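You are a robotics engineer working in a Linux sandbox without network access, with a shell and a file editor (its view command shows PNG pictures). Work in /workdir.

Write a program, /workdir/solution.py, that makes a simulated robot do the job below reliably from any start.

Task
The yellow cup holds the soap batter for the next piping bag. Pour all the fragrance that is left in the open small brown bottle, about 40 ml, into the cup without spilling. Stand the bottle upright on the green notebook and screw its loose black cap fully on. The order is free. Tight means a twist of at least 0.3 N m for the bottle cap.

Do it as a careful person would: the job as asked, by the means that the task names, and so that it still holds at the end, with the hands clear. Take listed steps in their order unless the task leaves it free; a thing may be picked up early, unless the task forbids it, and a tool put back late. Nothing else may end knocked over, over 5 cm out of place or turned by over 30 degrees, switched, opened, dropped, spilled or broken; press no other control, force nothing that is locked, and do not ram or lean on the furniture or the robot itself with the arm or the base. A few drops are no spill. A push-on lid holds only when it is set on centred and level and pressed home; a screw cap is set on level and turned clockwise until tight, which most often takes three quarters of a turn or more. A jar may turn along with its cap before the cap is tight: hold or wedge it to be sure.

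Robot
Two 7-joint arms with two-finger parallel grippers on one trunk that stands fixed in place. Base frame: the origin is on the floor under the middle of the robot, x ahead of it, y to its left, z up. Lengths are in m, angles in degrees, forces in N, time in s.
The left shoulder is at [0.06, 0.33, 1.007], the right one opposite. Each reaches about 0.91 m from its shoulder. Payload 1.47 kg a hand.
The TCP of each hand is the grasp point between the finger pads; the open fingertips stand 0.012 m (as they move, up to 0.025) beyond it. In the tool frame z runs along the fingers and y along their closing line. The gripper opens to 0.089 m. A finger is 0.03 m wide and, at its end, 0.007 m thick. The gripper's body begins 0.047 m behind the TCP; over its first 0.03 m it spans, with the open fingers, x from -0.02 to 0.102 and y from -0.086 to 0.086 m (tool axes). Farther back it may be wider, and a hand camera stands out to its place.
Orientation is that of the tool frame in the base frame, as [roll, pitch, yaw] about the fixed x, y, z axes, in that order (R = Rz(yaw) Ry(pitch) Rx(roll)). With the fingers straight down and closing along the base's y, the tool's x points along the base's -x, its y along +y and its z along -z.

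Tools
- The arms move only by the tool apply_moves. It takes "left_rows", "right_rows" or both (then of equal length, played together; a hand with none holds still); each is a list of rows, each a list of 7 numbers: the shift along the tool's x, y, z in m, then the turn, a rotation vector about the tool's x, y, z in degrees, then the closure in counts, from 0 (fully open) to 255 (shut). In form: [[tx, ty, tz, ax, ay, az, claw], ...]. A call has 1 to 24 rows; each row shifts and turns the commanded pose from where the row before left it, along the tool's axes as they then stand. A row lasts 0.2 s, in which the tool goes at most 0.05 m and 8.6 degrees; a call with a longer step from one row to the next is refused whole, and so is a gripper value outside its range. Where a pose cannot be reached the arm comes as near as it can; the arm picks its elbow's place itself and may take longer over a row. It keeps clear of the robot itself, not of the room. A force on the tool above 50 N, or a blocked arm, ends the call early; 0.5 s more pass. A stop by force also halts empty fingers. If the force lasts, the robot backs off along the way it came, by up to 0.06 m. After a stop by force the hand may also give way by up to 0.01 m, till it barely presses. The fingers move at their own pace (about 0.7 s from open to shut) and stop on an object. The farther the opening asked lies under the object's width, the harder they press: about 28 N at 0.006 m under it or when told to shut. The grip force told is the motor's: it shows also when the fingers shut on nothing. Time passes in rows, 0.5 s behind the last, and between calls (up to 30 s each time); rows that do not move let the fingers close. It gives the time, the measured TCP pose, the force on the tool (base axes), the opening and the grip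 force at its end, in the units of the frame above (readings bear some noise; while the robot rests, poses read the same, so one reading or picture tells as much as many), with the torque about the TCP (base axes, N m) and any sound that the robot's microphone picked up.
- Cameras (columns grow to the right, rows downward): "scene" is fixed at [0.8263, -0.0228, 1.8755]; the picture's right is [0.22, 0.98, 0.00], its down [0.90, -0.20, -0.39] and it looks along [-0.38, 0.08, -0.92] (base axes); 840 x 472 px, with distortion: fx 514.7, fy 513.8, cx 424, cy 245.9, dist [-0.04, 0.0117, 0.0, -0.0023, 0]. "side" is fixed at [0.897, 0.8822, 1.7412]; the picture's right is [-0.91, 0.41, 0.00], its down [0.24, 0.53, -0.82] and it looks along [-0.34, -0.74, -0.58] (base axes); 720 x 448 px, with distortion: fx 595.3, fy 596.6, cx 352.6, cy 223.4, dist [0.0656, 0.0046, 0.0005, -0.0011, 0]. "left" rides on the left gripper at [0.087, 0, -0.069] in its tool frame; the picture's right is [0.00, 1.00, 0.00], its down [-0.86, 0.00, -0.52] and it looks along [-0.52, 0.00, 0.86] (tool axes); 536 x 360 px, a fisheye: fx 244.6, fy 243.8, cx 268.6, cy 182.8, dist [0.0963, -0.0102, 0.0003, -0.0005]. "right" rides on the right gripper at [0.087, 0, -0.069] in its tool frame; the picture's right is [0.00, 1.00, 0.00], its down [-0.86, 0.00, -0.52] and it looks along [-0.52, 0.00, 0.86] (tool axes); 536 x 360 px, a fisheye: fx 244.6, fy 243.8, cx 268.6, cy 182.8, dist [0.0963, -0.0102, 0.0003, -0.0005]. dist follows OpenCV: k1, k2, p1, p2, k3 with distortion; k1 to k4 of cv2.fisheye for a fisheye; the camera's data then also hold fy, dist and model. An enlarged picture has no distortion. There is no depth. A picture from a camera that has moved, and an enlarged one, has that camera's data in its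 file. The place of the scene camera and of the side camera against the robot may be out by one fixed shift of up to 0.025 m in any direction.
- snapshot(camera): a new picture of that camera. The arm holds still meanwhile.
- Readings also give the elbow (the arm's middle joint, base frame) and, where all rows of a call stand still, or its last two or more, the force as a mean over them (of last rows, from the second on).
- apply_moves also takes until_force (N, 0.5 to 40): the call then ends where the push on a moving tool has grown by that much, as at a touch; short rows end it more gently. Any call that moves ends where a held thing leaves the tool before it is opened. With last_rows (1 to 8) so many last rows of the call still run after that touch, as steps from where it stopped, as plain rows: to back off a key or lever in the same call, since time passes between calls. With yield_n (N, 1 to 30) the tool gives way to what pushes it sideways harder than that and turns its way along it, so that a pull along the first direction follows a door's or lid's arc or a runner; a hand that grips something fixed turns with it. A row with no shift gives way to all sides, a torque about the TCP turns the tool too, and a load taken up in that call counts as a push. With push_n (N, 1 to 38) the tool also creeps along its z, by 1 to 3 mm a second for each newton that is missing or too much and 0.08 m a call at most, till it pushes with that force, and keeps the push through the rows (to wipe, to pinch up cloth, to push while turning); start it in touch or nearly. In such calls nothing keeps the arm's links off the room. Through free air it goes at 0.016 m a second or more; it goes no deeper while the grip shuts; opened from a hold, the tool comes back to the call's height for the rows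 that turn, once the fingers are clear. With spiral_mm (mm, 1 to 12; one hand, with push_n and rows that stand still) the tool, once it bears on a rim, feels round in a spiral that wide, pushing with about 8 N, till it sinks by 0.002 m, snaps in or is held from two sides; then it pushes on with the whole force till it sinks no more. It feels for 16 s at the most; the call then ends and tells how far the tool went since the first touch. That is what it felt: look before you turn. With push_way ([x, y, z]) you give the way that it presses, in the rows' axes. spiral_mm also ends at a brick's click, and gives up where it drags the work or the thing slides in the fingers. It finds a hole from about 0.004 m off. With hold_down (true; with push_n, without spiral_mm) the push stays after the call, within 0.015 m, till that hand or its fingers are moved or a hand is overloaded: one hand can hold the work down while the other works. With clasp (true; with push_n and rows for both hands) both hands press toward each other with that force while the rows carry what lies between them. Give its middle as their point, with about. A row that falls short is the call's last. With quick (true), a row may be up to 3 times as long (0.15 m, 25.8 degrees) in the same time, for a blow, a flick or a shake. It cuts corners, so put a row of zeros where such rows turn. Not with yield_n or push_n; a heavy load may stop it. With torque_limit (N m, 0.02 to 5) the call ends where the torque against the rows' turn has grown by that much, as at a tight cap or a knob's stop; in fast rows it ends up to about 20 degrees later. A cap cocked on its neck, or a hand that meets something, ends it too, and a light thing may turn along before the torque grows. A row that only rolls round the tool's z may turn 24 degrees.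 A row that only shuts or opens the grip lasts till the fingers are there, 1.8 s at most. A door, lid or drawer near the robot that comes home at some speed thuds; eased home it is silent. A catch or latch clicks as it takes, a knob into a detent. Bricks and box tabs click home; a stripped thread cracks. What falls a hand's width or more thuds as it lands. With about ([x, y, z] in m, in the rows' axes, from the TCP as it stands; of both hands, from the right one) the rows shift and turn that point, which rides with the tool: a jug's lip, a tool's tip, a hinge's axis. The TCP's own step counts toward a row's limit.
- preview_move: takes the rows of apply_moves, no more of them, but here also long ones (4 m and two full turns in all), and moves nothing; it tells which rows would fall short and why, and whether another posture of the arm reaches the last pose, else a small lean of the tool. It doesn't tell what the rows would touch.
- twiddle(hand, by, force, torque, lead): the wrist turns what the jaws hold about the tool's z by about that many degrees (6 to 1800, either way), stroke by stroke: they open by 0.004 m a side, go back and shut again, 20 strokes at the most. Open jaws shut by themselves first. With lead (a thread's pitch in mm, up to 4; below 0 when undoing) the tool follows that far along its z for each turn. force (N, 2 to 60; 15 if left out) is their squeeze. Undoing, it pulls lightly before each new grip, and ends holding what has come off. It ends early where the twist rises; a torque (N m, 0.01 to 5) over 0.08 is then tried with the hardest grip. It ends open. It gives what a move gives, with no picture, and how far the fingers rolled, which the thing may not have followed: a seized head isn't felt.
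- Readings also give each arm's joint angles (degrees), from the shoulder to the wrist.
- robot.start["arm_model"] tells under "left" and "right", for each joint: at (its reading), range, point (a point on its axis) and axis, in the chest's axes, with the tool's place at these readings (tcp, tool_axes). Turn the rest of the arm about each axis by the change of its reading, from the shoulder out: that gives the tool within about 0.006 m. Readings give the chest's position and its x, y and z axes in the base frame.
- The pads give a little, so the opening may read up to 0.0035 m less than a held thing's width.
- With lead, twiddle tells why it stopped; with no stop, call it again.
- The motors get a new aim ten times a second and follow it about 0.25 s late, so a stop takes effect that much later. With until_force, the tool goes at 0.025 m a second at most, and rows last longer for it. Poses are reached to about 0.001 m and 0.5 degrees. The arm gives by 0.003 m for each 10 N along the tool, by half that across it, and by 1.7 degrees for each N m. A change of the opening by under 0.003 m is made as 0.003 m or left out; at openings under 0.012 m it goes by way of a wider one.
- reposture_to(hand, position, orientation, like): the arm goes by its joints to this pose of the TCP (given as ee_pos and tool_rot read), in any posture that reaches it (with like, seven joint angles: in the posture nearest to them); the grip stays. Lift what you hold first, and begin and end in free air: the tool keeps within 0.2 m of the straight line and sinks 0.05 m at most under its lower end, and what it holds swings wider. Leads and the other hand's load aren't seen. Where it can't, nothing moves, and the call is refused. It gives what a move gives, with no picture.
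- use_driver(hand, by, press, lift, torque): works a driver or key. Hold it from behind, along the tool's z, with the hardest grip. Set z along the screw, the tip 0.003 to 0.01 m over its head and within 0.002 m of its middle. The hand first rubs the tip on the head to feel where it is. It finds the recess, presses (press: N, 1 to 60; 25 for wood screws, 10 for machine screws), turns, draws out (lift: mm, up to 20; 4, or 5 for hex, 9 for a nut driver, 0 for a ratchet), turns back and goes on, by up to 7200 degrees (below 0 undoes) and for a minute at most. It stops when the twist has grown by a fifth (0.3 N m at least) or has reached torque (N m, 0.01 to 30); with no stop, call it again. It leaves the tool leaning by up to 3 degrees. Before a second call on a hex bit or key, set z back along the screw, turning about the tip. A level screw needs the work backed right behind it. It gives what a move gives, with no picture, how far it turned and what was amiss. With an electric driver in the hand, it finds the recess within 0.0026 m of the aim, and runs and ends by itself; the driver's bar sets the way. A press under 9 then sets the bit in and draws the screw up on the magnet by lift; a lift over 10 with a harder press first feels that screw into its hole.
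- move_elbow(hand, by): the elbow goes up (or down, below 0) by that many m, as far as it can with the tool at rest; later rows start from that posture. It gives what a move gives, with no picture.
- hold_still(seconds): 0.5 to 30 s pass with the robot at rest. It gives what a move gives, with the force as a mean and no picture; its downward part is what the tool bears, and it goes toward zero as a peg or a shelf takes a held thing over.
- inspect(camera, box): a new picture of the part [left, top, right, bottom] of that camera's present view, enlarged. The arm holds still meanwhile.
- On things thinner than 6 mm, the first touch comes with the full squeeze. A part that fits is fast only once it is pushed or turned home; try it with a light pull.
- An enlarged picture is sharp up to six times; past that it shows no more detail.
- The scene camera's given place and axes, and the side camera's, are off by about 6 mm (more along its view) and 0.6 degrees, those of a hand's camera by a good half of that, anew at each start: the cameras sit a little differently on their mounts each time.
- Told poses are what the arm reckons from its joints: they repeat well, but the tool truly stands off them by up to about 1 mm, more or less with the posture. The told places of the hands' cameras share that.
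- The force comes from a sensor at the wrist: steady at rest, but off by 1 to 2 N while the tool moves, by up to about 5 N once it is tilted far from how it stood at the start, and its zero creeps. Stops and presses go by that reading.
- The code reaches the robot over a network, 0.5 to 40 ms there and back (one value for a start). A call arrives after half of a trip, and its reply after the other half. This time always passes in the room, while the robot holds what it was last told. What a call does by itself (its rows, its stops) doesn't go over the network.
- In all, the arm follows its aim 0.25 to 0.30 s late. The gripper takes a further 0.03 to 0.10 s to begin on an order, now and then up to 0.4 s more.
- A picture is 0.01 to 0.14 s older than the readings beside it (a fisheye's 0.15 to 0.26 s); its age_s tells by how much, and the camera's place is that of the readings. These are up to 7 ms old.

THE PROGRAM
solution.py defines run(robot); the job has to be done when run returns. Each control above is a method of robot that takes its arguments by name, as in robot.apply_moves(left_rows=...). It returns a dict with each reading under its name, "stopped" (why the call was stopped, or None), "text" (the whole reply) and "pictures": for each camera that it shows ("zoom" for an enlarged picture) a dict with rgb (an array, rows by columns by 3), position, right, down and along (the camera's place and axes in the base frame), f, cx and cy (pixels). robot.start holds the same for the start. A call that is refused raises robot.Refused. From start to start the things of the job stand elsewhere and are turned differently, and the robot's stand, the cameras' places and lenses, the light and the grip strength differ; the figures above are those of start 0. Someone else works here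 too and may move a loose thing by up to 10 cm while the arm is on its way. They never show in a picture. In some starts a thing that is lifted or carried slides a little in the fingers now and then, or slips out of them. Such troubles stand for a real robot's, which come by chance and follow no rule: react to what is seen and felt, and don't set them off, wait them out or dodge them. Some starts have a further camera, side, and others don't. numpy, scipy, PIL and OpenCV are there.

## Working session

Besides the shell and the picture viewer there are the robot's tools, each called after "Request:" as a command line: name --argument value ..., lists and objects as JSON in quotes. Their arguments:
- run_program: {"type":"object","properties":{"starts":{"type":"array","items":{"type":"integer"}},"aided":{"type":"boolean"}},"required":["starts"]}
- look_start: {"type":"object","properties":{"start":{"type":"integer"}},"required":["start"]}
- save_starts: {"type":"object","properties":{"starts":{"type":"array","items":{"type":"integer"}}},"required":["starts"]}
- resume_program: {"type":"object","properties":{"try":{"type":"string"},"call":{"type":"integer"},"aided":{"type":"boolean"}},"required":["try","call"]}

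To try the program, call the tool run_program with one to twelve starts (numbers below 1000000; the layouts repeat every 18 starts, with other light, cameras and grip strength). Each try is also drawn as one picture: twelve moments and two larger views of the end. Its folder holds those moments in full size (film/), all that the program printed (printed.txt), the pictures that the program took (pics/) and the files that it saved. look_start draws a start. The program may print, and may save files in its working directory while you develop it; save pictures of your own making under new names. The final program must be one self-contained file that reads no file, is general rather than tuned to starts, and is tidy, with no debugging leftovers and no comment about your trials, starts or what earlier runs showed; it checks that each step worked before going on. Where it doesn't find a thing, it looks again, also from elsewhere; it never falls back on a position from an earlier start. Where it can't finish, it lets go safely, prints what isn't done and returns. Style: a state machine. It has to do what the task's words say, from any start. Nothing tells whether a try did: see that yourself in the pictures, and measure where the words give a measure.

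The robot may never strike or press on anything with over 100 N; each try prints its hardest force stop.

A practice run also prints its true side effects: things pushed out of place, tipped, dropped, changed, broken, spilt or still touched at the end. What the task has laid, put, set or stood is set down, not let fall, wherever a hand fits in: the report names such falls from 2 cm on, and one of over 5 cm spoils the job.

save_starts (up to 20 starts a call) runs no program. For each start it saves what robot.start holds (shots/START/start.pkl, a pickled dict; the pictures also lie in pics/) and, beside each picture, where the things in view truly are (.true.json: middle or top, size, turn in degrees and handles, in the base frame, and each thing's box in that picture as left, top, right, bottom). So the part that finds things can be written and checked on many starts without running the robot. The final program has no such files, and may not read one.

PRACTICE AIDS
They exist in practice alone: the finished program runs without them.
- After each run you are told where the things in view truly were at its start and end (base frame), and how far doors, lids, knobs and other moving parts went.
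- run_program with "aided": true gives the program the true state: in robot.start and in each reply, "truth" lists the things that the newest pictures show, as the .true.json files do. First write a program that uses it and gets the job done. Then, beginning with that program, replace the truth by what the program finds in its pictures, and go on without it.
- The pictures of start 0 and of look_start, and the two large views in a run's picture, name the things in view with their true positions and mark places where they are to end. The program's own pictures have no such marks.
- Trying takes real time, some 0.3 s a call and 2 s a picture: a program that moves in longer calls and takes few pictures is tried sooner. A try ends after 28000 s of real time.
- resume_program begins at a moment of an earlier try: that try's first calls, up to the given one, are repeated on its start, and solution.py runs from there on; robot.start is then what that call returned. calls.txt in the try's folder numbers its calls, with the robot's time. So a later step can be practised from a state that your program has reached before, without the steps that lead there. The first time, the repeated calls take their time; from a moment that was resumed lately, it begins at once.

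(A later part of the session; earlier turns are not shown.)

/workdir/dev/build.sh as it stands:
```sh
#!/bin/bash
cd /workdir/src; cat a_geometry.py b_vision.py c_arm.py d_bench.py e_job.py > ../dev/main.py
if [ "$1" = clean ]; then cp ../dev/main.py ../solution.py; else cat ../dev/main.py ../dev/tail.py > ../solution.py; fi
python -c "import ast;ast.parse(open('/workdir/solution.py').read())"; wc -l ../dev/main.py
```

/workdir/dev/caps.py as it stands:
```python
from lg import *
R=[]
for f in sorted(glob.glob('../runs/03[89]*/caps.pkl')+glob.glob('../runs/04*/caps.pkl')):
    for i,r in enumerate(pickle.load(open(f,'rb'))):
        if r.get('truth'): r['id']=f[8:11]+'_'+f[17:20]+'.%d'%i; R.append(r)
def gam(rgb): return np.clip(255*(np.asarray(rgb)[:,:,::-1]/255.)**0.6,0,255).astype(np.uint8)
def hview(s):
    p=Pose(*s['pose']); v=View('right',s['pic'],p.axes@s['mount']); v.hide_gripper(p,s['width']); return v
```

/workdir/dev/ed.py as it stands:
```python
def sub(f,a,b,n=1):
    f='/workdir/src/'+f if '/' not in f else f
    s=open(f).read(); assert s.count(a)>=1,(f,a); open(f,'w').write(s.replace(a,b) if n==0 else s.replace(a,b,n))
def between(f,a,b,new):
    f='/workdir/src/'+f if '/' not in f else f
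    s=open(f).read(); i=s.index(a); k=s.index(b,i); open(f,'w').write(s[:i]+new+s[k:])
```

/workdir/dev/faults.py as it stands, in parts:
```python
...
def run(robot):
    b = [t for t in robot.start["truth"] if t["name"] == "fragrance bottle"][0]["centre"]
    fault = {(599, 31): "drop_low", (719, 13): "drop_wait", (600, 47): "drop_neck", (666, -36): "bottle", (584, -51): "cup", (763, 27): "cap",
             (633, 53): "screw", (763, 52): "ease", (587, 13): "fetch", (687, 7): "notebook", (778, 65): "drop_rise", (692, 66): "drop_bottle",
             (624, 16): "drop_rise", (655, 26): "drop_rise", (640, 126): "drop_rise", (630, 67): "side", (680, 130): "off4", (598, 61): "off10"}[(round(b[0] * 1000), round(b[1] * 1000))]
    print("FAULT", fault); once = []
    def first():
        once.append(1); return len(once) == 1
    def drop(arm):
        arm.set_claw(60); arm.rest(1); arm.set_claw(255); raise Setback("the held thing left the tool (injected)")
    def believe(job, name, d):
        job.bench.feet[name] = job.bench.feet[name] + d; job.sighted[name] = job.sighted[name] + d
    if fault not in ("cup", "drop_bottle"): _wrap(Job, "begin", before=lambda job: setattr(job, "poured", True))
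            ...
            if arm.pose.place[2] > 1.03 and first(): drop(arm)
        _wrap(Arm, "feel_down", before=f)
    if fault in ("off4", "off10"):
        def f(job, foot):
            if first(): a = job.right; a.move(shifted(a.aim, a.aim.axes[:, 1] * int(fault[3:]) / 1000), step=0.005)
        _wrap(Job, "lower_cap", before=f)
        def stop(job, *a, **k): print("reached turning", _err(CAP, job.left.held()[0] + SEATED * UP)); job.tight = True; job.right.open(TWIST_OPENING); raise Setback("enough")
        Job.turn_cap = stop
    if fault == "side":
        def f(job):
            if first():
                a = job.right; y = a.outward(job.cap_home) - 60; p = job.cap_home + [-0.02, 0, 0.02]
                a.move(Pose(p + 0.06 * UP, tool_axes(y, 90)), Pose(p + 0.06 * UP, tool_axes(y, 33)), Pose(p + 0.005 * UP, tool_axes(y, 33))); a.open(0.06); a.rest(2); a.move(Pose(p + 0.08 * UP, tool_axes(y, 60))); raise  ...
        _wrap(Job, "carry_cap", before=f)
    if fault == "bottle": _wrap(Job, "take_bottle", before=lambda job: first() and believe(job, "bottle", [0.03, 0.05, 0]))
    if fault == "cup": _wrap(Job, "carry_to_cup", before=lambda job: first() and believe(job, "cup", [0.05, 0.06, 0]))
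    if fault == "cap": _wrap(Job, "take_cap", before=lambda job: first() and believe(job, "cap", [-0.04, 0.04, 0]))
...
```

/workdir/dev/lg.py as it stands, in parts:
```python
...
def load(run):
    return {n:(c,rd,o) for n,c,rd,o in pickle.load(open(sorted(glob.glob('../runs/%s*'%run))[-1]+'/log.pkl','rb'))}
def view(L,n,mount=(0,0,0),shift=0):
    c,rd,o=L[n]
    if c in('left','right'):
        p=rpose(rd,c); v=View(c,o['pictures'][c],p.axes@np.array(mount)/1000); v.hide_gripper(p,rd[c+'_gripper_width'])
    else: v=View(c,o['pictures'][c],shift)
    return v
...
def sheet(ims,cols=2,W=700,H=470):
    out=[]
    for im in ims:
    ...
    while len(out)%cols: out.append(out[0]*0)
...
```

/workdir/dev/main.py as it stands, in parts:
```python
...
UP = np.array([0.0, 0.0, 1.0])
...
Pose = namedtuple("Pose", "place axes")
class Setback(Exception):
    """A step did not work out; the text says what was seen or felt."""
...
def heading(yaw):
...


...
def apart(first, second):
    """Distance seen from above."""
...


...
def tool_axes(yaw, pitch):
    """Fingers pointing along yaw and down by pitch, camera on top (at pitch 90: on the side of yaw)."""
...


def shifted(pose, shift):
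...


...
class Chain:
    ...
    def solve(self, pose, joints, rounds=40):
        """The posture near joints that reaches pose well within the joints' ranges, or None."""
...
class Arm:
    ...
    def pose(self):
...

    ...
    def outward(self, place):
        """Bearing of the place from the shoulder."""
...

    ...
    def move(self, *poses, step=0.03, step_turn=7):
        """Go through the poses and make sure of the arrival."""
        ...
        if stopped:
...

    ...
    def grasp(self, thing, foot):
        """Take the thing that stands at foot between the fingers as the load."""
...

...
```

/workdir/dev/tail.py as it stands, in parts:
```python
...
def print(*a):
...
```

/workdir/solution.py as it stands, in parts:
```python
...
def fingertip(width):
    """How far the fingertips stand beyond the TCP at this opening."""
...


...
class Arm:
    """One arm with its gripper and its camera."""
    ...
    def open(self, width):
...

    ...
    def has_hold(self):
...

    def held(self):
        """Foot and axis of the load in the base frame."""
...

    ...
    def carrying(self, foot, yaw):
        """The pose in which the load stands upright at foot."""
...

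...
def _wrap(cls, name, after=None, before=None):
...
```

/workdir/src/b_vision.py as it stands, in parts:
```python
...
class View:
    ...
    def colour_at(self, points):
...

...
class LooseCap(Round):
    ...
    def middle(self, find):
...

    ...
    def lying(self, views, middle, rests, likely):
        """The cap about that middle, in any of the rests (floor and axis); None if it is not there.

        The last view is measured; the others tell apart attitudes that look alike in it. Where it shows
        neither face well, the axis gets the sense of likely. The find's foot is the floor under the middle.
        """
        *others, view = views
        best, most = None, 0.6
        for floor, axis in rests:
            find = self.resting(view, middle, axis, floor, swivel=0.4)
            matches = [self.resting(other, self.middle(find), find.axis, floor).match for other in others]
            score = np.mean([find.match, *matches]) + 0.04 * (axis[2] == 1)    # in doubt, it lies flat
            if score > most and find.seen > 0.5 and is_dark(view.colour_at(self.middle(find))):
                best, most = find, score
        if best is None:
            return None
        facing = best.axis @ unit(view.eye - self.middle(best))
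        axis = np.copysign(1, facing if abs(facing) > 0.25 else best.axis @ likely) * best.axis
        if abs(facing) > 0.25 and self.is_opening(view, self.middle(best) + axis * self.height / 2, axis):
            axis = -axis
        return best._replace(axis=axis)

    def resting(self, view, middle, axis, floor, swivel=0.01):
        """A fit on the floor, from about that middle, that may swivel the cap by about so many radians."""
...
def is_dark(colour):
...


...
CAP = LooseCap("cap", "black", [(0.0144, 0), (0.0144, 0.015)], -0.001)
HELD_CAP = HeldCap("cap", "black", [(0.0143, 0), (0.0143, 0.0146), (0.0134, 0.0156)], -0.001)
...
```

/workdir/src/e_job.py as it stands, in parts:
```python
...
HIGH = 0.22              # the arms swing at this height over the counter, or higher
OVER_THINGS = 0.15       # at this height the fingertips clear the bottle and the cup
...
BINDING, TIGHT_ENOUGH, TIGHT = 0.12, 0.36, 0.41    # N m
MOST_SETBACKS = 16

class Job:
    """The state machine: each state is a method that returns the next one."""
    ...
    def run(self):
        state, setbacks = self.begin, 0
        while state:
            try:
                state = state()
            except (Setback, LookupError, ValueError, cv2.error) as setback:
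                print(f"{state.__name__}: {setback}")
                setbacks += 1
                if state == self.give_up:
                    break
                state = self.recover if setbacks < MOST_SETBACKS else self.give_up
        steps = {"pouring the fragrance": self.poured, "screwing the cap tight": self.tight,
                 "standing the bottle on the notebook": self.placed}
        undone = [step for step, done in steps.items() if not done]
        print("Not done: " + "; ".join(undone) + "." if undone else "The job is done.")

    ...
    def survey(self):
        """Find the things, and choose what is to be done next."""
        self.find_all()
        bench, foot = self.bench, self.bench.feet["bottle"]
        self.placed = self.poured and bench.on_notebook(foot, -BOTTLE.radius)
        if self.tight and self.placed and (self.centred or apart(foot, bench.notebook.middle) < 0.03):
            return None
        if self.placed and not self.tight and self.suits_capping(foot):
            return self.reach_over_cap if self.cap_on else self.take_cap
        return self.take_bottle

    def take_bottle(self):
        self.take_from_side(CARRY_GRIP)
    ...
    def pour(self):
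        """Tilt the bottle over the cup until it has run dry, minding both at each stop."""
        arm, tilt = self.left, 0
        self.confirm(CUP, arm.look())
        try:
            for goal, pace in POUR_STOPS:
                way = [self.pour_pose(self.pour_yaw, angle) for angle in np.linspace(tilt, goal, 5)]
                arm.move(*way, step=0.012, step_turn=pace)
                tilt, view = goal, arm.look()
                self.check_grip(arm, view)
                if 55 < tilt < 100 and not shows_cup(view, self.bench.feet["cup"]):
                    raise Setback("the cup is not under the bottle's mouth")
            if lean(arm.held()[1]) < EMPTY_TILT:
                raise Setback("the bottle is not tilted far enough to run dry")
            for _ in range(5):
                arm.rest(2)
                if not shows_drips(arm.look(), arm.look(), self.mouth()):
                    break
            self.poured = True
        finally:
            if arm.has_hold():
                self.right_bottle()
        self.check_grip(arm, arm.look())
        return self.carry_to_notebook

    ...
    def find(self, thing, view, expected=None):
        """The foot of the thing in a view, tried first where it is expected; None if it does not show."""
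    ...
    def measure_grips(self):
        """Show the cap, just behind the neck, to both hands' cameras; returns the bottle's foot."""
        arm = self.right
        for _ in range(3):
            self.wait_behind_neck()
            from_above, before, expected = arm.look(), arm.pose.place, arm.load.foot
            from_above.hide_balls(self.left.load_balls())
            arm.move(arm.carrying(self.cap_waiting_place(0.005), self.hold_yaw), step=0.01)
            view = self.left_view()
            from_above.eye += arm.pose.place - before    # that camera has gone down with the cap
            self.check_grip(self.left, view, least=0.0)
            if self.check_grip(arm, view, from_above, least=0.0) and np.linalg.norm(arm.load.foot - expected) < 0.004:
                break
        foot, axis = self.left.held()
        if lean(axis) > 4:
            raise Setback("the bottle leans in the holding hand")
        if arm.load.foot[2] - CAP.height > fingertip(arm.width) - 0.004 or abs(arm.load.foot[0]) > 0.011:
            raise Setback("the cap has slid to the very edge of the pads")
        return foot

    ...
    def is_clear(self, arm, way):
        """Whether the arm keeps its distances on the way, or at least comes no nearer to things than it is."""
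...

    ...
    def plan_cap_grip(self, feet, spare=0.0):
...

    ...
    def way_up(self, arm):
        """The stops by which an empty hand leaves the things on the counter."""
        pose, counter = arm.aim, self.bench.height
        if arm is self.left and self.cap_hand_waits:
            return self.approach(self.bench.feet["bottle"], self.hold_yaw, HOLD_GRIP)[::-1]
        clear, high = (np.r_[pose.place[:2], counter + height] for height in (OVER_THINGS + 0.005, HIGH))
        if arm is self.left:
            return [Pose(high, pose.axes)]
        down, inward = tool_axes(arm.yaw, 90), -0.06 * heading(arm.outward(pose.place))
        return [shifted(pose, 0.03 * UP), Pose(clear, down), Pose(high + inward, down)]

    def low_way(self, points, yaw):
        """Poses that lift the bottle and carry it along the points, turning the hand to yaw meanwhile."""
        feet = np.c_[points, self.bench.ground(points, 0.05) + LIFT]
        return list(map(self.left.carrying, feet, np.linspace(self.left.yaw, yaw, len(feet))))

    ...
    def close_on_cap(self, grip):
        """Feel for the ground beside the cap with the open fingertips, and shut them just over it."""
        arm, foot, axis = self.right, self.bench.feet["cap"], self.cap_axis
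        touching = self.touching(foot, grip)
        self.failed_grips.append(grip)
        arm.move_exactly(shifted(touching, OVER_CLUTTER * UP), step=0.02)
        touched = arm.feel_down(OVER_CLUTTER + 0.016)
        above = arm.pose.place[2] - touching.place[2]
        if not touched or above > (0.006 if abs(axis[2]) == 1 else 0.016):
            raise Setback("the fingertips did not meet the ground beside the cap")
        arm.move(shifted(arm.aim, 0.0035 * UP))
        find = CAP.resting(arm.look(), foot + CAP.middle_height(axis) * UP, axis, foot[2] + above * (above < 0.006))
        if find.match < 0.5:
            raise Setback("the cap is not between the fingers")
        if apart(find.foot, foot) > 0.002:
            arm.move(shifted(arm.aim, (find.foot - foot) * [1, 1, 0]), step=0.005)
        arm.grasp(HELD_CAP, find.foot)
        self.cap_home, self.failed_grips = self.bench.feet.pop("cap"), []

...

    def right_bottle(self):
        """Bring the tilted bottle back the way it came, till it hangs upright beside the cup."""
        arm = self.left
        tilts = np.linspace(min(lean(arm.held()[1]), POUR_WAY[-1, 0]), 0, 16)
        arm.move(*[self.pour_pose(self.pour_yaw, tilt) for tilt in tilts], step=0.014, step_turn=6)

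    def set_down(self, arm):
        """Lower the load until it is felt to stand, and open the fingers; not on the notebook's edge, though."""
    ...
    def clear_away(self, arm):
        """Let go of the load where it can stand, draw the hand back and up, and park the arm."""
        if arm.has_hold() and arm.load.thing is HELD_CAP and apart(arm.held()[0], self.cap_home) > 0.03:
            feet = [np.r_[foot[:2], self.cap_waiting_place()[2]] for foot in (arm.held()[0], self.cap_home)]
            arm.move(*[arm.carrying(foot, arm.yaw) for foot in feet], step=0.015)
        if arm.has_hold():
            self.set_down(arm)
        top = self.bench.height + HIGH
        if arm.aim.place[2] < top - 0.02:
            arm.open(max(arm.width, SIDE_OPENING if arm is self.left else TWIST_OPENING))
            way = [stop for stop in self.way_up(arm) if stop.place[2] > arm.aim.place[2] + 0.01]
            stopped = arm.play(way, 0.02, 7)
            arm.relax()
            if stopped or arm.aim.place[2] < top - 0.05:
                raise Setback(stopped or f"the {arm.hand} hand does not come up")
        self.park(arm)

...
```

View /workdir/m0.png

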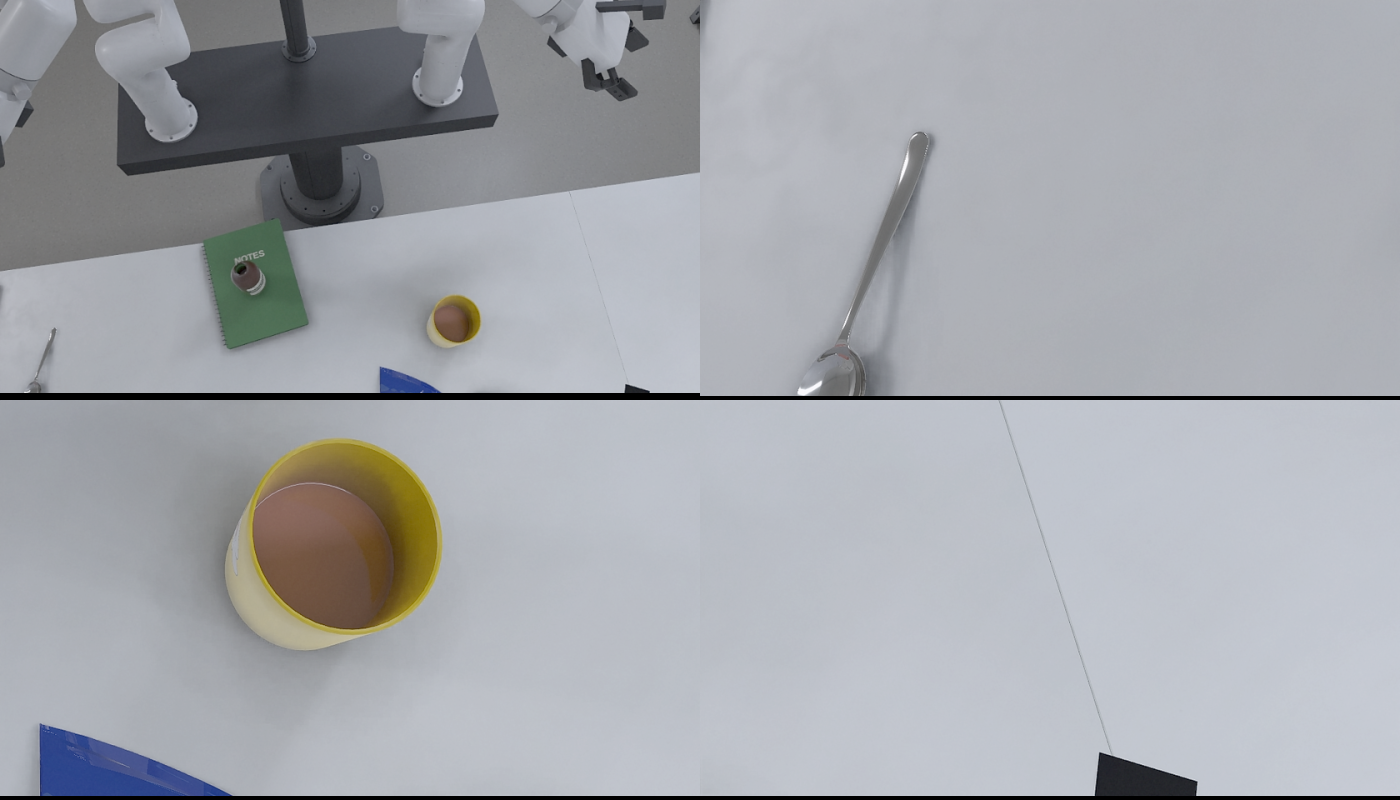

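```bash
cd /workdir/dev; python - <<'E'
from ed import *
sub('b_vision.py','find.seen > 0.5 and is_dark(view.colour_at(self.middle(find)))','find.seen > 0.85 and is_dark(view.colour_at(self.middle(find)))')
between('e_job.py','        if find.match < 0.5:\n            raise Setback("the cap is not between','        self.cap_home, self.failed_grips','''        seen = find.foot if find.match > 0.5 else foot
        if apart(seen, foot) > 0.002:
            arm.move(shifted(arm.aim, (seen - foot) * [1, 1, 0]), step=0.005)
        arm.grasp(HELD_CAP, seen)
''')
between('e_job.py','        clear, high = (np.r_[pose.place[:2], counter + height]','    def low_way','''        high = np.r_[pose.place[:2], counter + HIGH]
        if arm is self.left:
            return [Pose(high, pose.axes)]
        down, inward = tool_axes(arm.yaw, 90), -0.06 * heading(arm.outward(pose.place))
        over_things = [Pose(high + (OVER_THINGS - HIGH + more) * UP, down) for more in (0.005, -0.01, -0.025, -0.04)]
        within_reach = [stop for stop in over_things if arm.chain.solve(stop, arm.joints) is not None]
        return [shifted(pose, 0.03 * UP), *within_reach[:1], Pose(high + inward, down)]

''')
sub('e_job.py','MOST_SETBACKS = 16','MOST_SETBACKS, MOST_REPEATS = 16, 6    # in all, and of one kind in a row')
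between('e_job.py','        state, setbacks = self.begin, 0','        steps = {','''        state, setbacks = self.begin, []
        while state:
            try:
                state = state()
            except (Setback, LookupError, ValueError, cv2.error) as setback:
                setbacks.append(f"{state.__name__}: {setback}")
                print(setbacks[-1])
                if state == self.give_up:
                    break
                stuck = len(setbacks) >= MOST_SETBACKS or setbacks[-MOST_REPEATS:] == setbacks[-1:] * MOST_REPEATS
                state = self.give_up if stuck else self.recover
''')
E
./build.sh; awk 'length>120{print FILENAME": "FNR": "length}' ../src/*.py; python t4.py 2>&1 | cut -c1-200 | grep -v "^cap on? False *$" | sed 's/cap on? False //g' | tail -20; cat > s9.py <<'E'
from lg import *
np.set_printoptions(precision=2)
for run in sorted(glob.glob('../runs/047*')):
    L=load(run[8:]); mr=[L[n][2][3] for n in L if n<0][-1]
    ns=[n for n in sorted(L) if n>0 and L[n][0]=='right' and .04<L[n][1]['right_gripper_width']<.06]
    v=view(L,ns[0],mr*1000); p=np.array(L[ns[0]][1]['right_ee_pos'])
    f=CAP.resting(v,np.r_[p[:2],.9075],UP,.9); print(run[-3:],'%.2f %.2f'%(f.match,f.seen),(f.foot-p)[:2]*1000)
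E
python s9.py
```

```text
1768 ../dev/main.py
038_124.2   0 |0/12 m0.67 |0/32 m0.97 |  0    0 m1.00 e2.1
039_129.2   0 |0/13 m0.62 |0/20 m0.96 |  0    0 m0.93 e3.3
039_129.3  90 |8/14 None d6 |17/18 None d210 | 90   72 m0.75 e2.8
039_131.0   0 |0/5 m0.67 |0/22 m0.99 |  0    0 m1.00 e2.9
039_132.1  90 |1/14 m0.64 |0/25 m0.74 | 90  179 m1.00 e3.2
039_132.2  90 |0/15 m0.83 |0/23 m0.69 | 90  135 m1.00 e2.6
039_132.3 180 |0/15 m1.00 |0/25 m0.66 |180 -180 m1.00 e3.1
040_134.1  90 |0/17 m0.70 |0/17 m0.75 | 90 -138 m1.00 e0.6
040_134.4  90 |0/15 m0.65 |0/17 m0.76 | 90  -75 m0.98 e0.9
040_135.1  90 |0/19 None d5 |0/23 m0.85 | 90  102 m0.91 e0.9
040_136.1  90 |0/9 m0.66 |0/29 m0.76 | 90 -123 m1.00 e2.3
040_137.3  90 |0/12 m0.79 |1/21 m0.65 | 90  157 m1.00 e2.7
040_140.1  90 |0/14 m0.71 |3/27 m0.65 | 90  107 m1.00 e2.0
57 [105   6   0   1   0   0   0   0   1   0   0   0   0   0   0   0   0   1] 36 0.23366856575012207
103 71 0   0    0 m1.00 e3.7; 103 152 151 151  151 m0.64 e5.1; 103 173 151 151  149 m0.65 e5.1; 103 192 151 151  149 m0.66 e5.1; 103 213 151 151  147 m0.65 e5.4; 103 233 151 151  146 m0.66 e5.3; 103 2
141 0.84 1.00 [-1.25 -0.26]
142 0.83 1.00 [-0.05  0.03]
143 0.94 1.00 [-0.32  0.58]
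144 0.78 1.00 [ 0.72 -1.02]
145 0.82 1.00 [-0.65  0.33]
146 0.87 1.00 [ 0.79 -0.55]
147 0.78 1.00 [0.14 0.23]
148 0.85 1.00 [ 0.   -0.41]
149 0.78 1.00 [-0.66 -0.49]
150 0.86 1.00 [ 1.25 -0.83]
151 0.79 1.00 [ 0.48 -0.09]
152 0.92 1.00 [ 0.42 -0.75]
```

```bash
cd /workdir/dev; ./build.sh; cat faults.py >> ../solution.py
```

```text
1768 ../dev/main.py
```

Request:
run_program --starts '[103,112,113,114,101]' --aided true

```text
start 103: the program ran to its end; ended at 160 s after 134 calls; force stops 0; side effects: fragrance/cap is still touched; picture: runs/050_start103/film.png
truly, at the start (base frame, m): fragrance bottle middle [0.778, 0.065, 0.956], turned -125.0 degrees; plastic cup middle [0.68, 0.207, 0.959], turned -161.0 degrees; notebook middle [0.629, -0.259, 0.906], turned 151.0 degrees
truly, at the end (base frame, m): fragrance bottle middle [0.624, -0.263, 0.969], turned -162.0 degrees; plastic cup middle [0.68, 0.207, 0.959], turned -161.0 degrees; notebook middle [0.629, -0.259, 0.906], turned 151.0 degrees; bottle cap middle [0.699, -0.293, 1.057], turned -100.0 degrees; tare key middle [0.812, -0.299, 0.935], slid to -0.0 (shut 0.0, open 0.002); teaspoon middle [0.63, -0.47, 0.907], turned -15.0 degrees; digital scale middle [0.911, -0.313, 0.921], turned -135.0 degrees; star nozzle middle [0.819, -0.11, 0.909], turned -163.0 degrees; silicone spatula middle [0.588, -0.58, 0.904], turned -6.0 degrees; batter jug middle [0.811, -0.621, 0.973], turned 30.0 degrees; clear piping bag middle [0.974, -0.11, 0.908]; glitter pot lid middle [1.096, -0.168, 0.93], turned -90.0 degrees
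truly, parts that move: yellow clip bar turns from 0 (shut) to 60 (open) degrees: 52 at the start, 52 to 52 on the way, 52 at the end; tare key slides from 0 (shut) to 2 (open) mm: -0 at the start, -0 to -0 on the way, -0 at the end; yellow clip hook turns from 0 (shut) to 20 (open) degrees: -0 at the start, -0 to -0 on the way, -0 at the end; top right unit drawer slides from 0 (shut) to 475 (open) mm: 0 at the start, 0 to 0 on the way, 0 at the end
FAULT drop_rise
seat_cap: the cap has slid to the very edge of the pads
recover: the right hand fell short of its pose
recover: the right hand fell short of its pose
recover: the right hand fell short of its pose
recover: the right hand fell short of its pose
recover: the right hand fell short of its pose
recover: the right hand fell short of its pose
give_up: the right hand fell short of its pose
Not done: screwing the cap tight.
cpu 9 dn dn

start 112: the program ran to its end; ended at 387 s after 332 calls; force stops 0; side effects: fragrance is still touched; picture: runs/050_start112/film.png
truly, at the start (base frame, m): fragrance bottle middle [0.624, 0.016, 0.956], turned 159.0 degrees; plastic cup middle [0.575, 0.141, 0.959], turned 20.0 degrees; notebook middle [0.499, -0.324, 0.906], turned 8.0 degrees; bottle cap middle [0.45, 0.0, 0.908], turned -90.0 degrees
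truly, at the end (base frame, m): fragrance bottle middle [0.506, -0.325, 0.969], turned 124.0 degrees; plastic cup middle [0.575, 0.141, 0.959], turned 20.0 degrees; notebook middle [0.498, -0.319, 0.906], turned 10.0 degrees; bottle cap middle [0.506, -0.325, 1.023], turned 164.0 degrees; tare key middle [0.712, -0.349, 0.935], slid to -0.0 (shut 0.0, open 0.002); teaspoon middle [0.53, -0.52, 0.907], turned -15.0 degrees; star nozzle middle [0.719, -0.16, 0.909], turned -163.0 degrees; silicone spatula middle [0.488, -0.63, 0.904], turned -6.0 degrees; digital scale middle [0.811, -0.363, 0.921], turned -135.0 degrees; clear piping bag middle [0.874, -0.16, 0.908]; batter jug middle [0.711, -0.671, 0.973], turned 30.0 degrees
truly, parts that move: yellow clip bar turns from 0 (shut) to 60 (open) degrees: 52 at the start, 52 to 52 on the way, 52 at the end; tare key slides from 0 (shut) to 2 (open) mm: -0 at the start, -0 to -0 on the way, -0 at the end; yellow clip hook turns from 0 (shut) to 20 (open) degrees: -0 at the start, -0 to -0 on the way, -0 at the end; top right unit drawer slides from 0 (shut) to 475 (open) mm: 0 at the start, 0 to 0 on the way, 0 at the end
FAULT drop_rise
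seat_cap: the held thing left the tool (injected)
take_cap: the cap lies otherwise than expected, tilted by 180 degrees
take_cap: the fingertips did not meet the ground beside the cap
reached screwing err [-1.0  0.3 -1.0] tilt 0
The job is done.
cpu 20 dn dn dn dn dn

start 113: the program ran to its end; ended at 633 s after 487 calls; force stops 0; side effects: none; picture: runs/050_start113/film.png
truly, at the start (base frame, m): fragrance bottle middle [0.655, 0.026, 0.956], turned -178.0 degrees; plastic cup middle [0.666, 0.197, 0.959], turned -30.0 degrees; notebook middle [0.531, -0.137, 0.906], turned 99.0 degrees; bottle cap middle [0.55, 0.0, 0.908], turned -90.0 degrees
truly, at the end (base frame, m): fragrance bottle middle [0.535, -0.133, 0.969], turned 155.0 degrees; plastic cup middle [0.666, 0.197, 0.959], turned -30.0 degrees; notebook middle [0.531, -0.137, 0.906], turned 99.0 degrees; silicone spatula middle [0.588, -0.63, 0.904], turned -6.0 degrees; teaspoon middle [0.63, -0.52, 0.907], turned -15.0 degrees
truly, parts that move: tare key slides from 0 (shut) to 2 (open) mm: -0 at the start, -0 to -0 on the way, -0 at the end; yellow clip bar turns from 0 (shut) to 60 (open) degrees: 52 at the start, 52 to 52 on the way, 52 at the end; yellow clip hook turns from 0 (shut) to 20 (open) degrees: -0 at the start, -0 to -0 on the way, -0 at the end
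FAULT drop_rise
seat_cap: the held thing left the tool (injected)
carry_to_notebook: no way to the notebook is clear
carry_to_notebook: no way to the notebook is clear
carry_to_notebook: no way to the notebook is clear
carry_to_notebook: no way to the notebook is clear
carry_to_notebook: no way to the notebook is clear
carry_to_notebook: no way to the notebook is clear
Not done: screwing the cap tight.
cpu 251 dn dn dn dn dn dn dn dn

start 114: the program ran to its end; ended at 403 s after 357 calls; force stops 0; side effects: fragrance is still touched; picture: runs/050_start114/film.png
truly, at the start (base frame, m): fragrance bottle middle [0.64, 0.126, 0.956], turned -167.0 degrees; plastic cup middle [0.591, 0.396, 0.959], turned -97.0 degrees; notebook middle [0.516, -0.147, 0.906], turned -3.0 degrees; bottle cap middle [0.5, 0.05, 0.908], turned -90.0 degrees
truly, at the end (base frame, m): fragrance bottle middle [0.519, -0.157, 0.969], turned 159.0 degrees; plastic cup middle [0.591, 0.396, 0.959], turned -97.0 degrees; notebook middle [0.516, -0.147, 0.906], turned -3.0 degrees; bottle cap middle [0.519, -0.157, 1.023], turned 118.0 degrees; star nozzle middle [0.769, -0.11, 0.909], turned -163.0 degrees; teaspoon middle [0.58, -0.47, 0.907], turned -15.0 degrees; digital scale middle [0.861, -0.313, 0.921], turned -135.0 degrees; clear piping bag middle [0.924, -0.11, 0.908]; silicone spatula middle [0.537, -0.58, 0.904], turned -6.0 degrees
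truly, parts that move: yellow clip bar turns from 0 (shut) to 60 (open) degrees: 52 at the start, 52 to 52 on the way, 52 at the end; tare key slides from 0 (shut) to 2 (open) mm: -0 at the start, -0 to -0 on the way, -0 at the end; yellow clip hook turns from 0 (shut) to 20 (open) degrees: -0 at the start, -0 to -0 on the way, -0 at the end
FAULT drop_rise
seat_cap: the held thing left the tool (injected)
take_cap: the cap lies otherwise than expected, tilted by 90 degrees
take_cap: the cap lies otherwise than expected, tilted by 0 degrees
reached screwing err [-0.0  0.6 -0.6] tilt 0
The job is done.
cpu 17 dn dn dn dn dn dn

start 101: the program ran to its end; ended at 192 s after 163 calls; force stops 0; side effects: fragrance is still touched; picture: runs/050_start101/film.png
truly, at the start (base frame, m): fragrance bottle middle [0.719, 0.013, 0.956], turned -34.0 degrees; plastic cup middle [0.686, 0.192, 0.959], turned 180.0 degrees; notebook middle [0.553, -0.316, 0.906], turned 132.0 degrees
truly, at the end (base frame, m): fragrance bottle middle [0.555, -0.316, 0.969], turned -69.0 degrees; plastic cup middle [0.686, 0.192, 0.959], turned 180.0 degrees; notebook middle [0.553, -0.316, 0.906], turned 132.0 degrees; bottle cap middle [0.555, -0.316, 1.023], turned -88.0 degrees; teaspoon middle [0.63, -0.52, 0.907], turned -15.0 degrees; tare key middle [0.812, -0.349, 0.935], slid to -0.0 (shut 0.0, open 0.002); star nozzle middle [0.819, -0.16, 0.909], turned -163.0 degrees; silicone spatula middle [0.587, -0.63, 0.904], turned -6.0 degrees; digital scale middle [0.911, -0.363, 0.921], turned -135.0 degrees; top right unit drawer middle [0.667, -0.7, 0.779], slid to 0.0 (shut 0.0, open 0.475); batter jug middle [0.811, -0.671, 0.973], turned 30.0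 degrees
truly, parts that move: tare key slides from 0 (shut) to 2 (open) mm: -0 at the start, -0 to -0 on the way, -0 at the end; yellow clip bar turns from 0 (shut) to 60 (open) degrees: 52 at the start, 52 to 52 on the way, 52 at the end; yellow clip hook turns from 0 (shut) to 20 (open) degrees: -0 at the start, -0 to -0 on the way, -0 at the end; top right unit drawer slides from 0 (shut) to 475 (open) mm: 0 at the start, 0 to 0 on the way, 0 at the end
FAULT drop_wait
carry_cap: the held thing left the tool (injected)
reached screwing err [-1.7  1.1 -0.5] tilt 0
The job is done.
cpu 10 dn
```

```bash
cd /workdir; cat runs/050_start103/trace.txt | sed -n '/take_cap/,$p' | head -50; sed -n 100,120p runs/050_start103/calls.txt | tr '\n' ';'; cd dev; cat > s10.py <<'E'
from lg import *
from caps import gam
L=load('050_start103'); ims=[]
ns=[n for n in sorted(L) if n>0 and L[n][0] in('left','right')][-4:]
for n in ns:
    t=[t for t in L[n][2]['truth'] if t['name']=='bottle cap']; print(n,L[n][0],L[n][1]['right_ee_pos'],L[n][1]['right_tool_rot'],t and (t[0]['centre'],t[0]['tilt']),L[n][1]['right_joint angles'])
    ims.append(gam(L[n][2]['pictures'][L[n][0]]['rgb']))
sheet(ims,cols=2,W=700,H=470)
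E
python s10.py
```

```text
# take_cap 59 t 69.3
  confirm cap err [-5.0 -0.2 -2.5] tilt 0 [ 0.0  0.0 10.0]
  feel True z 0.9228 
# carry_cap 79 t 91.9
# hold_bottle 81 t 99.8
  confirm bottle err [-0.6  1.6 -2.5] tilt 0
  confirm bottle err [-0.6  1.9 -2.5] tilt 0
  confirm bottle err [-0.6  1.4 -2.5] tilt 0
# seat_cap 99 t 119.1
  grip 105 l [-44.9   0.0  19.3] 15 err [-1.1  1.5 -1.8] tilt 0 w 0.0456
  cap fit (array([ 1.2, -2.0, 13.0]), '0.86 0.81')
  grip 105 r [ 1.5 -2.0 38.8] 90 err [-1.2  1.2 -2.6] tilt 1 w 0.0284
  grip 111 l [-45.0   0.0  19.3] 15 err [-1.1  1.5 -1.9] tilt 0 w 0.0456
  cap fit (array([-0.9, -0.1,  0.0]), '0.99 0.80')
  grip 111 r [ 0.8 -2.1 38.8] 90 err [-1.9  1.9 -2.6] tilt 1 w 0.0284
seat_cap: the cap has slid to the very edge of the pads
# recover 111 t 130.9
  feel True z 0.9596 foot 0.9111
  down {'bottle': [623, -262, 911], 'cup': [671, 208, 898]}
recover: the right hand fell short of its pose
# recover 122 t 149.3
recover: the right hand fell short of its pose
# recover 124 t 151.1
recover: the right hand fell short of its pose
# recover 126 t 152.8
recover: the right hand fell short of its pose
# recover 128 t 154.5
recover: the right hand fell short of its pose
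# recover 130 t 156.4
recover: the right hand fell short of its pose
# recover 132 t 158.1
give_up: the right hand fell short of its pose
Not done: screwing the cap tight.
cpu 9 dn dn
100 122.6 s apply_moves;101 123.7 s hold_still;102 123.7 s snapshot;103 124.9 s apply_moves;104 125.9 s hold_still;105 125.9 s snapshot;106 127.6 s apply_moves;107 128.6 s hold_still;108 128.7 s snapshot;109 129.8 s apply_moves;110 130.9 s hold_still;111 130.9 s snapshot;112 132.4 s apply_moves;113 133.1 s apply_moves;114 134.3 s apply_moves;115 135.4 s apply_moves;116 136.2 s apply_moves;117 141.3 s apply_moves;118 142.1 s apply_moves;119 143.1 s hold_still;120 146.0 s reposture_to;102 right [0.6576, -0.2711, 1.0723] [-179.9, 0.2, -18.9] ([0.661, -0.271, 1.044], 1) [12.2, 28.0, -10.3, 62.3, 5.0, 90.2, 22.0]
105 left [0.6579, -0.2714, 1.0522] [-179.9, 0.2, -18.9] ([0.661, -0.271, 1.024], 1) [12.5, 26.9, -10.3, 67.4, 4.8, 86.3, 21.9]
108 right [0.6558, -0.273, 1.0855] [-179.9, 0.2, -18.9] ([0.659, -0.272, 1.058], 1) [11.8, 28.3, -10.2, 59.5, 5.0, 92.6, 21.9]
111 left [0.6558, -0.273, 1.0652] [-179.9, 0.2, -18.9] ([0.659, -0.273, 1.037], 1) [12.2, 26.9, -10.1, 65.1, 4.7, 88.4, 21.9]
```

View /workdir/m0.png

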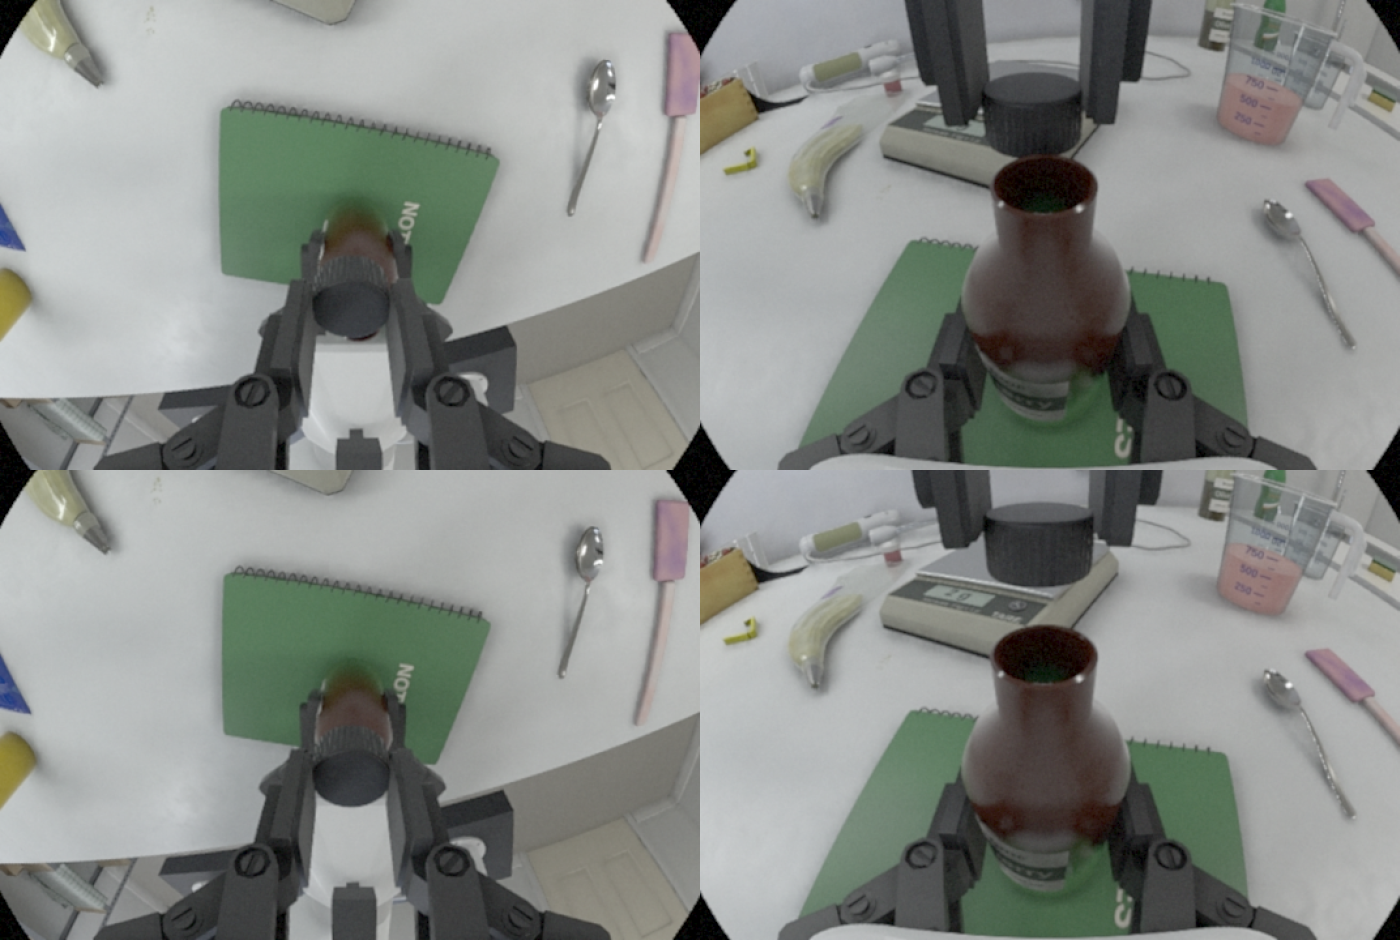

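```bash
cd /workdir/dev; python - <<'E'
from ed import *
sub('e_job.py','''        if arm.load.foot[2] - CAP.height > fingertip(arm.width) - 0.004 or abs(arm.load.foot[0]) > 0.011:
            raise Setback("the cap has slid to the very edge of the pads")
''','')
between('e_job.py','        if arm.has_hold() and arm.load.thing is HELD_CAP and apart(','        if arm.has_hold():\n            self.set_down(arm)\n        top','''        if arm.has_hold() and arm.load.thing is HELD_CAP and arm.held()[0][2] > self.bench.height + 0.08:
            self.take_cap_back()
''')
sub('e_job.py','''    def right_bottle(self):''','''    def take_cap_back(self):
        """Bring the raised cap back to just over where it waited or lay, sinking as early as the way is clear."""
        arm, start, end = self.right, self.right.held()[0], self.cap_home + 0.03 * UP
        ways = [[arm.carrying(foot, arm.yaw) for foot in (start + share * (end - start) * [1, 1, 0], end)]
                for share in (0.3, 0.6, 1.0)]
        arm.move(*next((way for way in ways if self.is_clear(arm, way)), ways[0]), step=0.015)

    def right_bottle(self):''')
sub('e_job.py','''            return self.reach_over_cap if self.cap_on else self.take_cap
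''','''            return self.reach_over_cap if self.cap_on else self.take_cap
        if self.placed and not self.cap_on and not self.plan_cap_grip({"cap": bench.feet["cap"]}):
            raise Setback("the cap lies out of the right hand's reach")
''')
s=open('faults.py').read()
s=s.replace('(778, 65): "drop_rise"','(778, 65): "back"').replace('(624, 16): "drop_rise"','(624, 16): "back2"').replace('(640, 126): "drop_rise"','(640, 126): "edge"').replace('(655, 26): "drop_rise"','(655, 26): "edge4"')
s=s.replace('    if fault == "side":','''    if fault in ("back", "back2"):
        def f(job, r):
            if first(): raise Setback("injected")
        _wrap(Job, "measure_grips", f)
    if fault == "back2":
        g = Job.is_clear
        Job.is_clear = lambda job, arm, way: g(job, arm, way) and not (arm is job.right and len(way) == 8 and not once)
    if fault in ("edge", "edge4"):
        g = Arm.grasp
        def grasp(arm, thing, foot):
            if thing is HELD_CAP: arm.move(shifted(arm.aim, 0.0085 * UP), step=0.005); foot = foot + 0.0085 * UP
            g(arm, thing, foot)
        Arm.grasp = grasp
    if fault == "edge4":
        def f(job, foot):
            if first(): a = job.right; a.move(shifted(a.aim, a.aim.axes[:, 0] * 0.0035), step=0.005)
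        _wrap(Job, "lower_cap", before=f)
    if fault == "side":''')
open('faults.py','w').write(s)
E
./build.sh; cat faults.py >> ../solution.py; python -c "import ast;ast.parse(open('/workdir/solution.py').read())"; awk 'length>120{print FILENAME": "FNR": "length}' ../src/*.py; grep -n "def measure_grips" -A19 ../src/e_job.py; grep -n "def clear_away" -A18 ../src/e_job.py
```

```text
1774 ../dev/main.py
470:    def measure_grips(self):
471-        """Show the cap, just behind the neck, to both hands' cameras; returns the bottle's foot."""
472-        arm = self.right
473-        for _ in range(3):
474-            self.wait_behind_neck()
475-            from_above, before, expected = arm.look(), arm.pose.place, arm.load.foot
476-            from_above.hide_balls(self.left.load_balls())
477-            arm.move(arm.carrying(self.cap_waiting_place(0.005), self.hold_yaw), step=0.01)
478-            view = self.left_view()
479-            from_above.eye += arm.pose.place - before    # that camera has gone down with the cap
480-            self.check_grip(self.left, view, least=0.0)
481-            if self.check_grip(arm, view, from_above, least=0.0) and np.linalg.norm(arm.load.foot - expected) < 0.004:
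482-                break
483-        foot, axis = self.left.held()
484-        if lean(axis) > 4:
485-            raise Setback("the bottle leans in the holding hand")
486-        return foot
487-
488-    def cap_hand_is_low(self):
489-        return apart(self.right.aim.place, self.bench.feet["bottle"]) > 0.08
781:    def clear_away(self, arm):
782-        """Let go of the load where it can stand, draw the hand back and up, and park the arm."""
783-        if arm.has_hold() and arm.load.thing is HELD_CAP and arm.held()[0][2] > self.bench.height + 0.08:
784-            self.take_cap_back()
785-        if arm.has_hold():
786-            self.set_down(arm)
787-        top = self.bench.height + HIGH
788-        if arm.aim.place[2] < top - 0.02:
789-            arm.open(max(arm.width, SIDE_OPENING if arm is self.left else TWIST_OPENING))
790-            way = [stop for stop in self.way_up(arm) if stop.place[2] > arm.aim.place[2] + 0.01]
791-            stopped = arm.play(way, 0.02, 7)
792-            arm.relax()
793-            if stopped or arm.aim.place[2] < top - 0.05:
794-                raise Setback(stopped or f"the {arm.hand} hand does not come up")
795-        self.park(arm)
796-
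797-    def park(self, arm):
798-        pose = Pose(np.array([0.36, arm.side * 0.5, self.bench.height + 0.3]), tool_axes(arm.side * 60, 30))
799-        if np.linalg.norm(arm.pose.place - pose.place) > 0.02:
```

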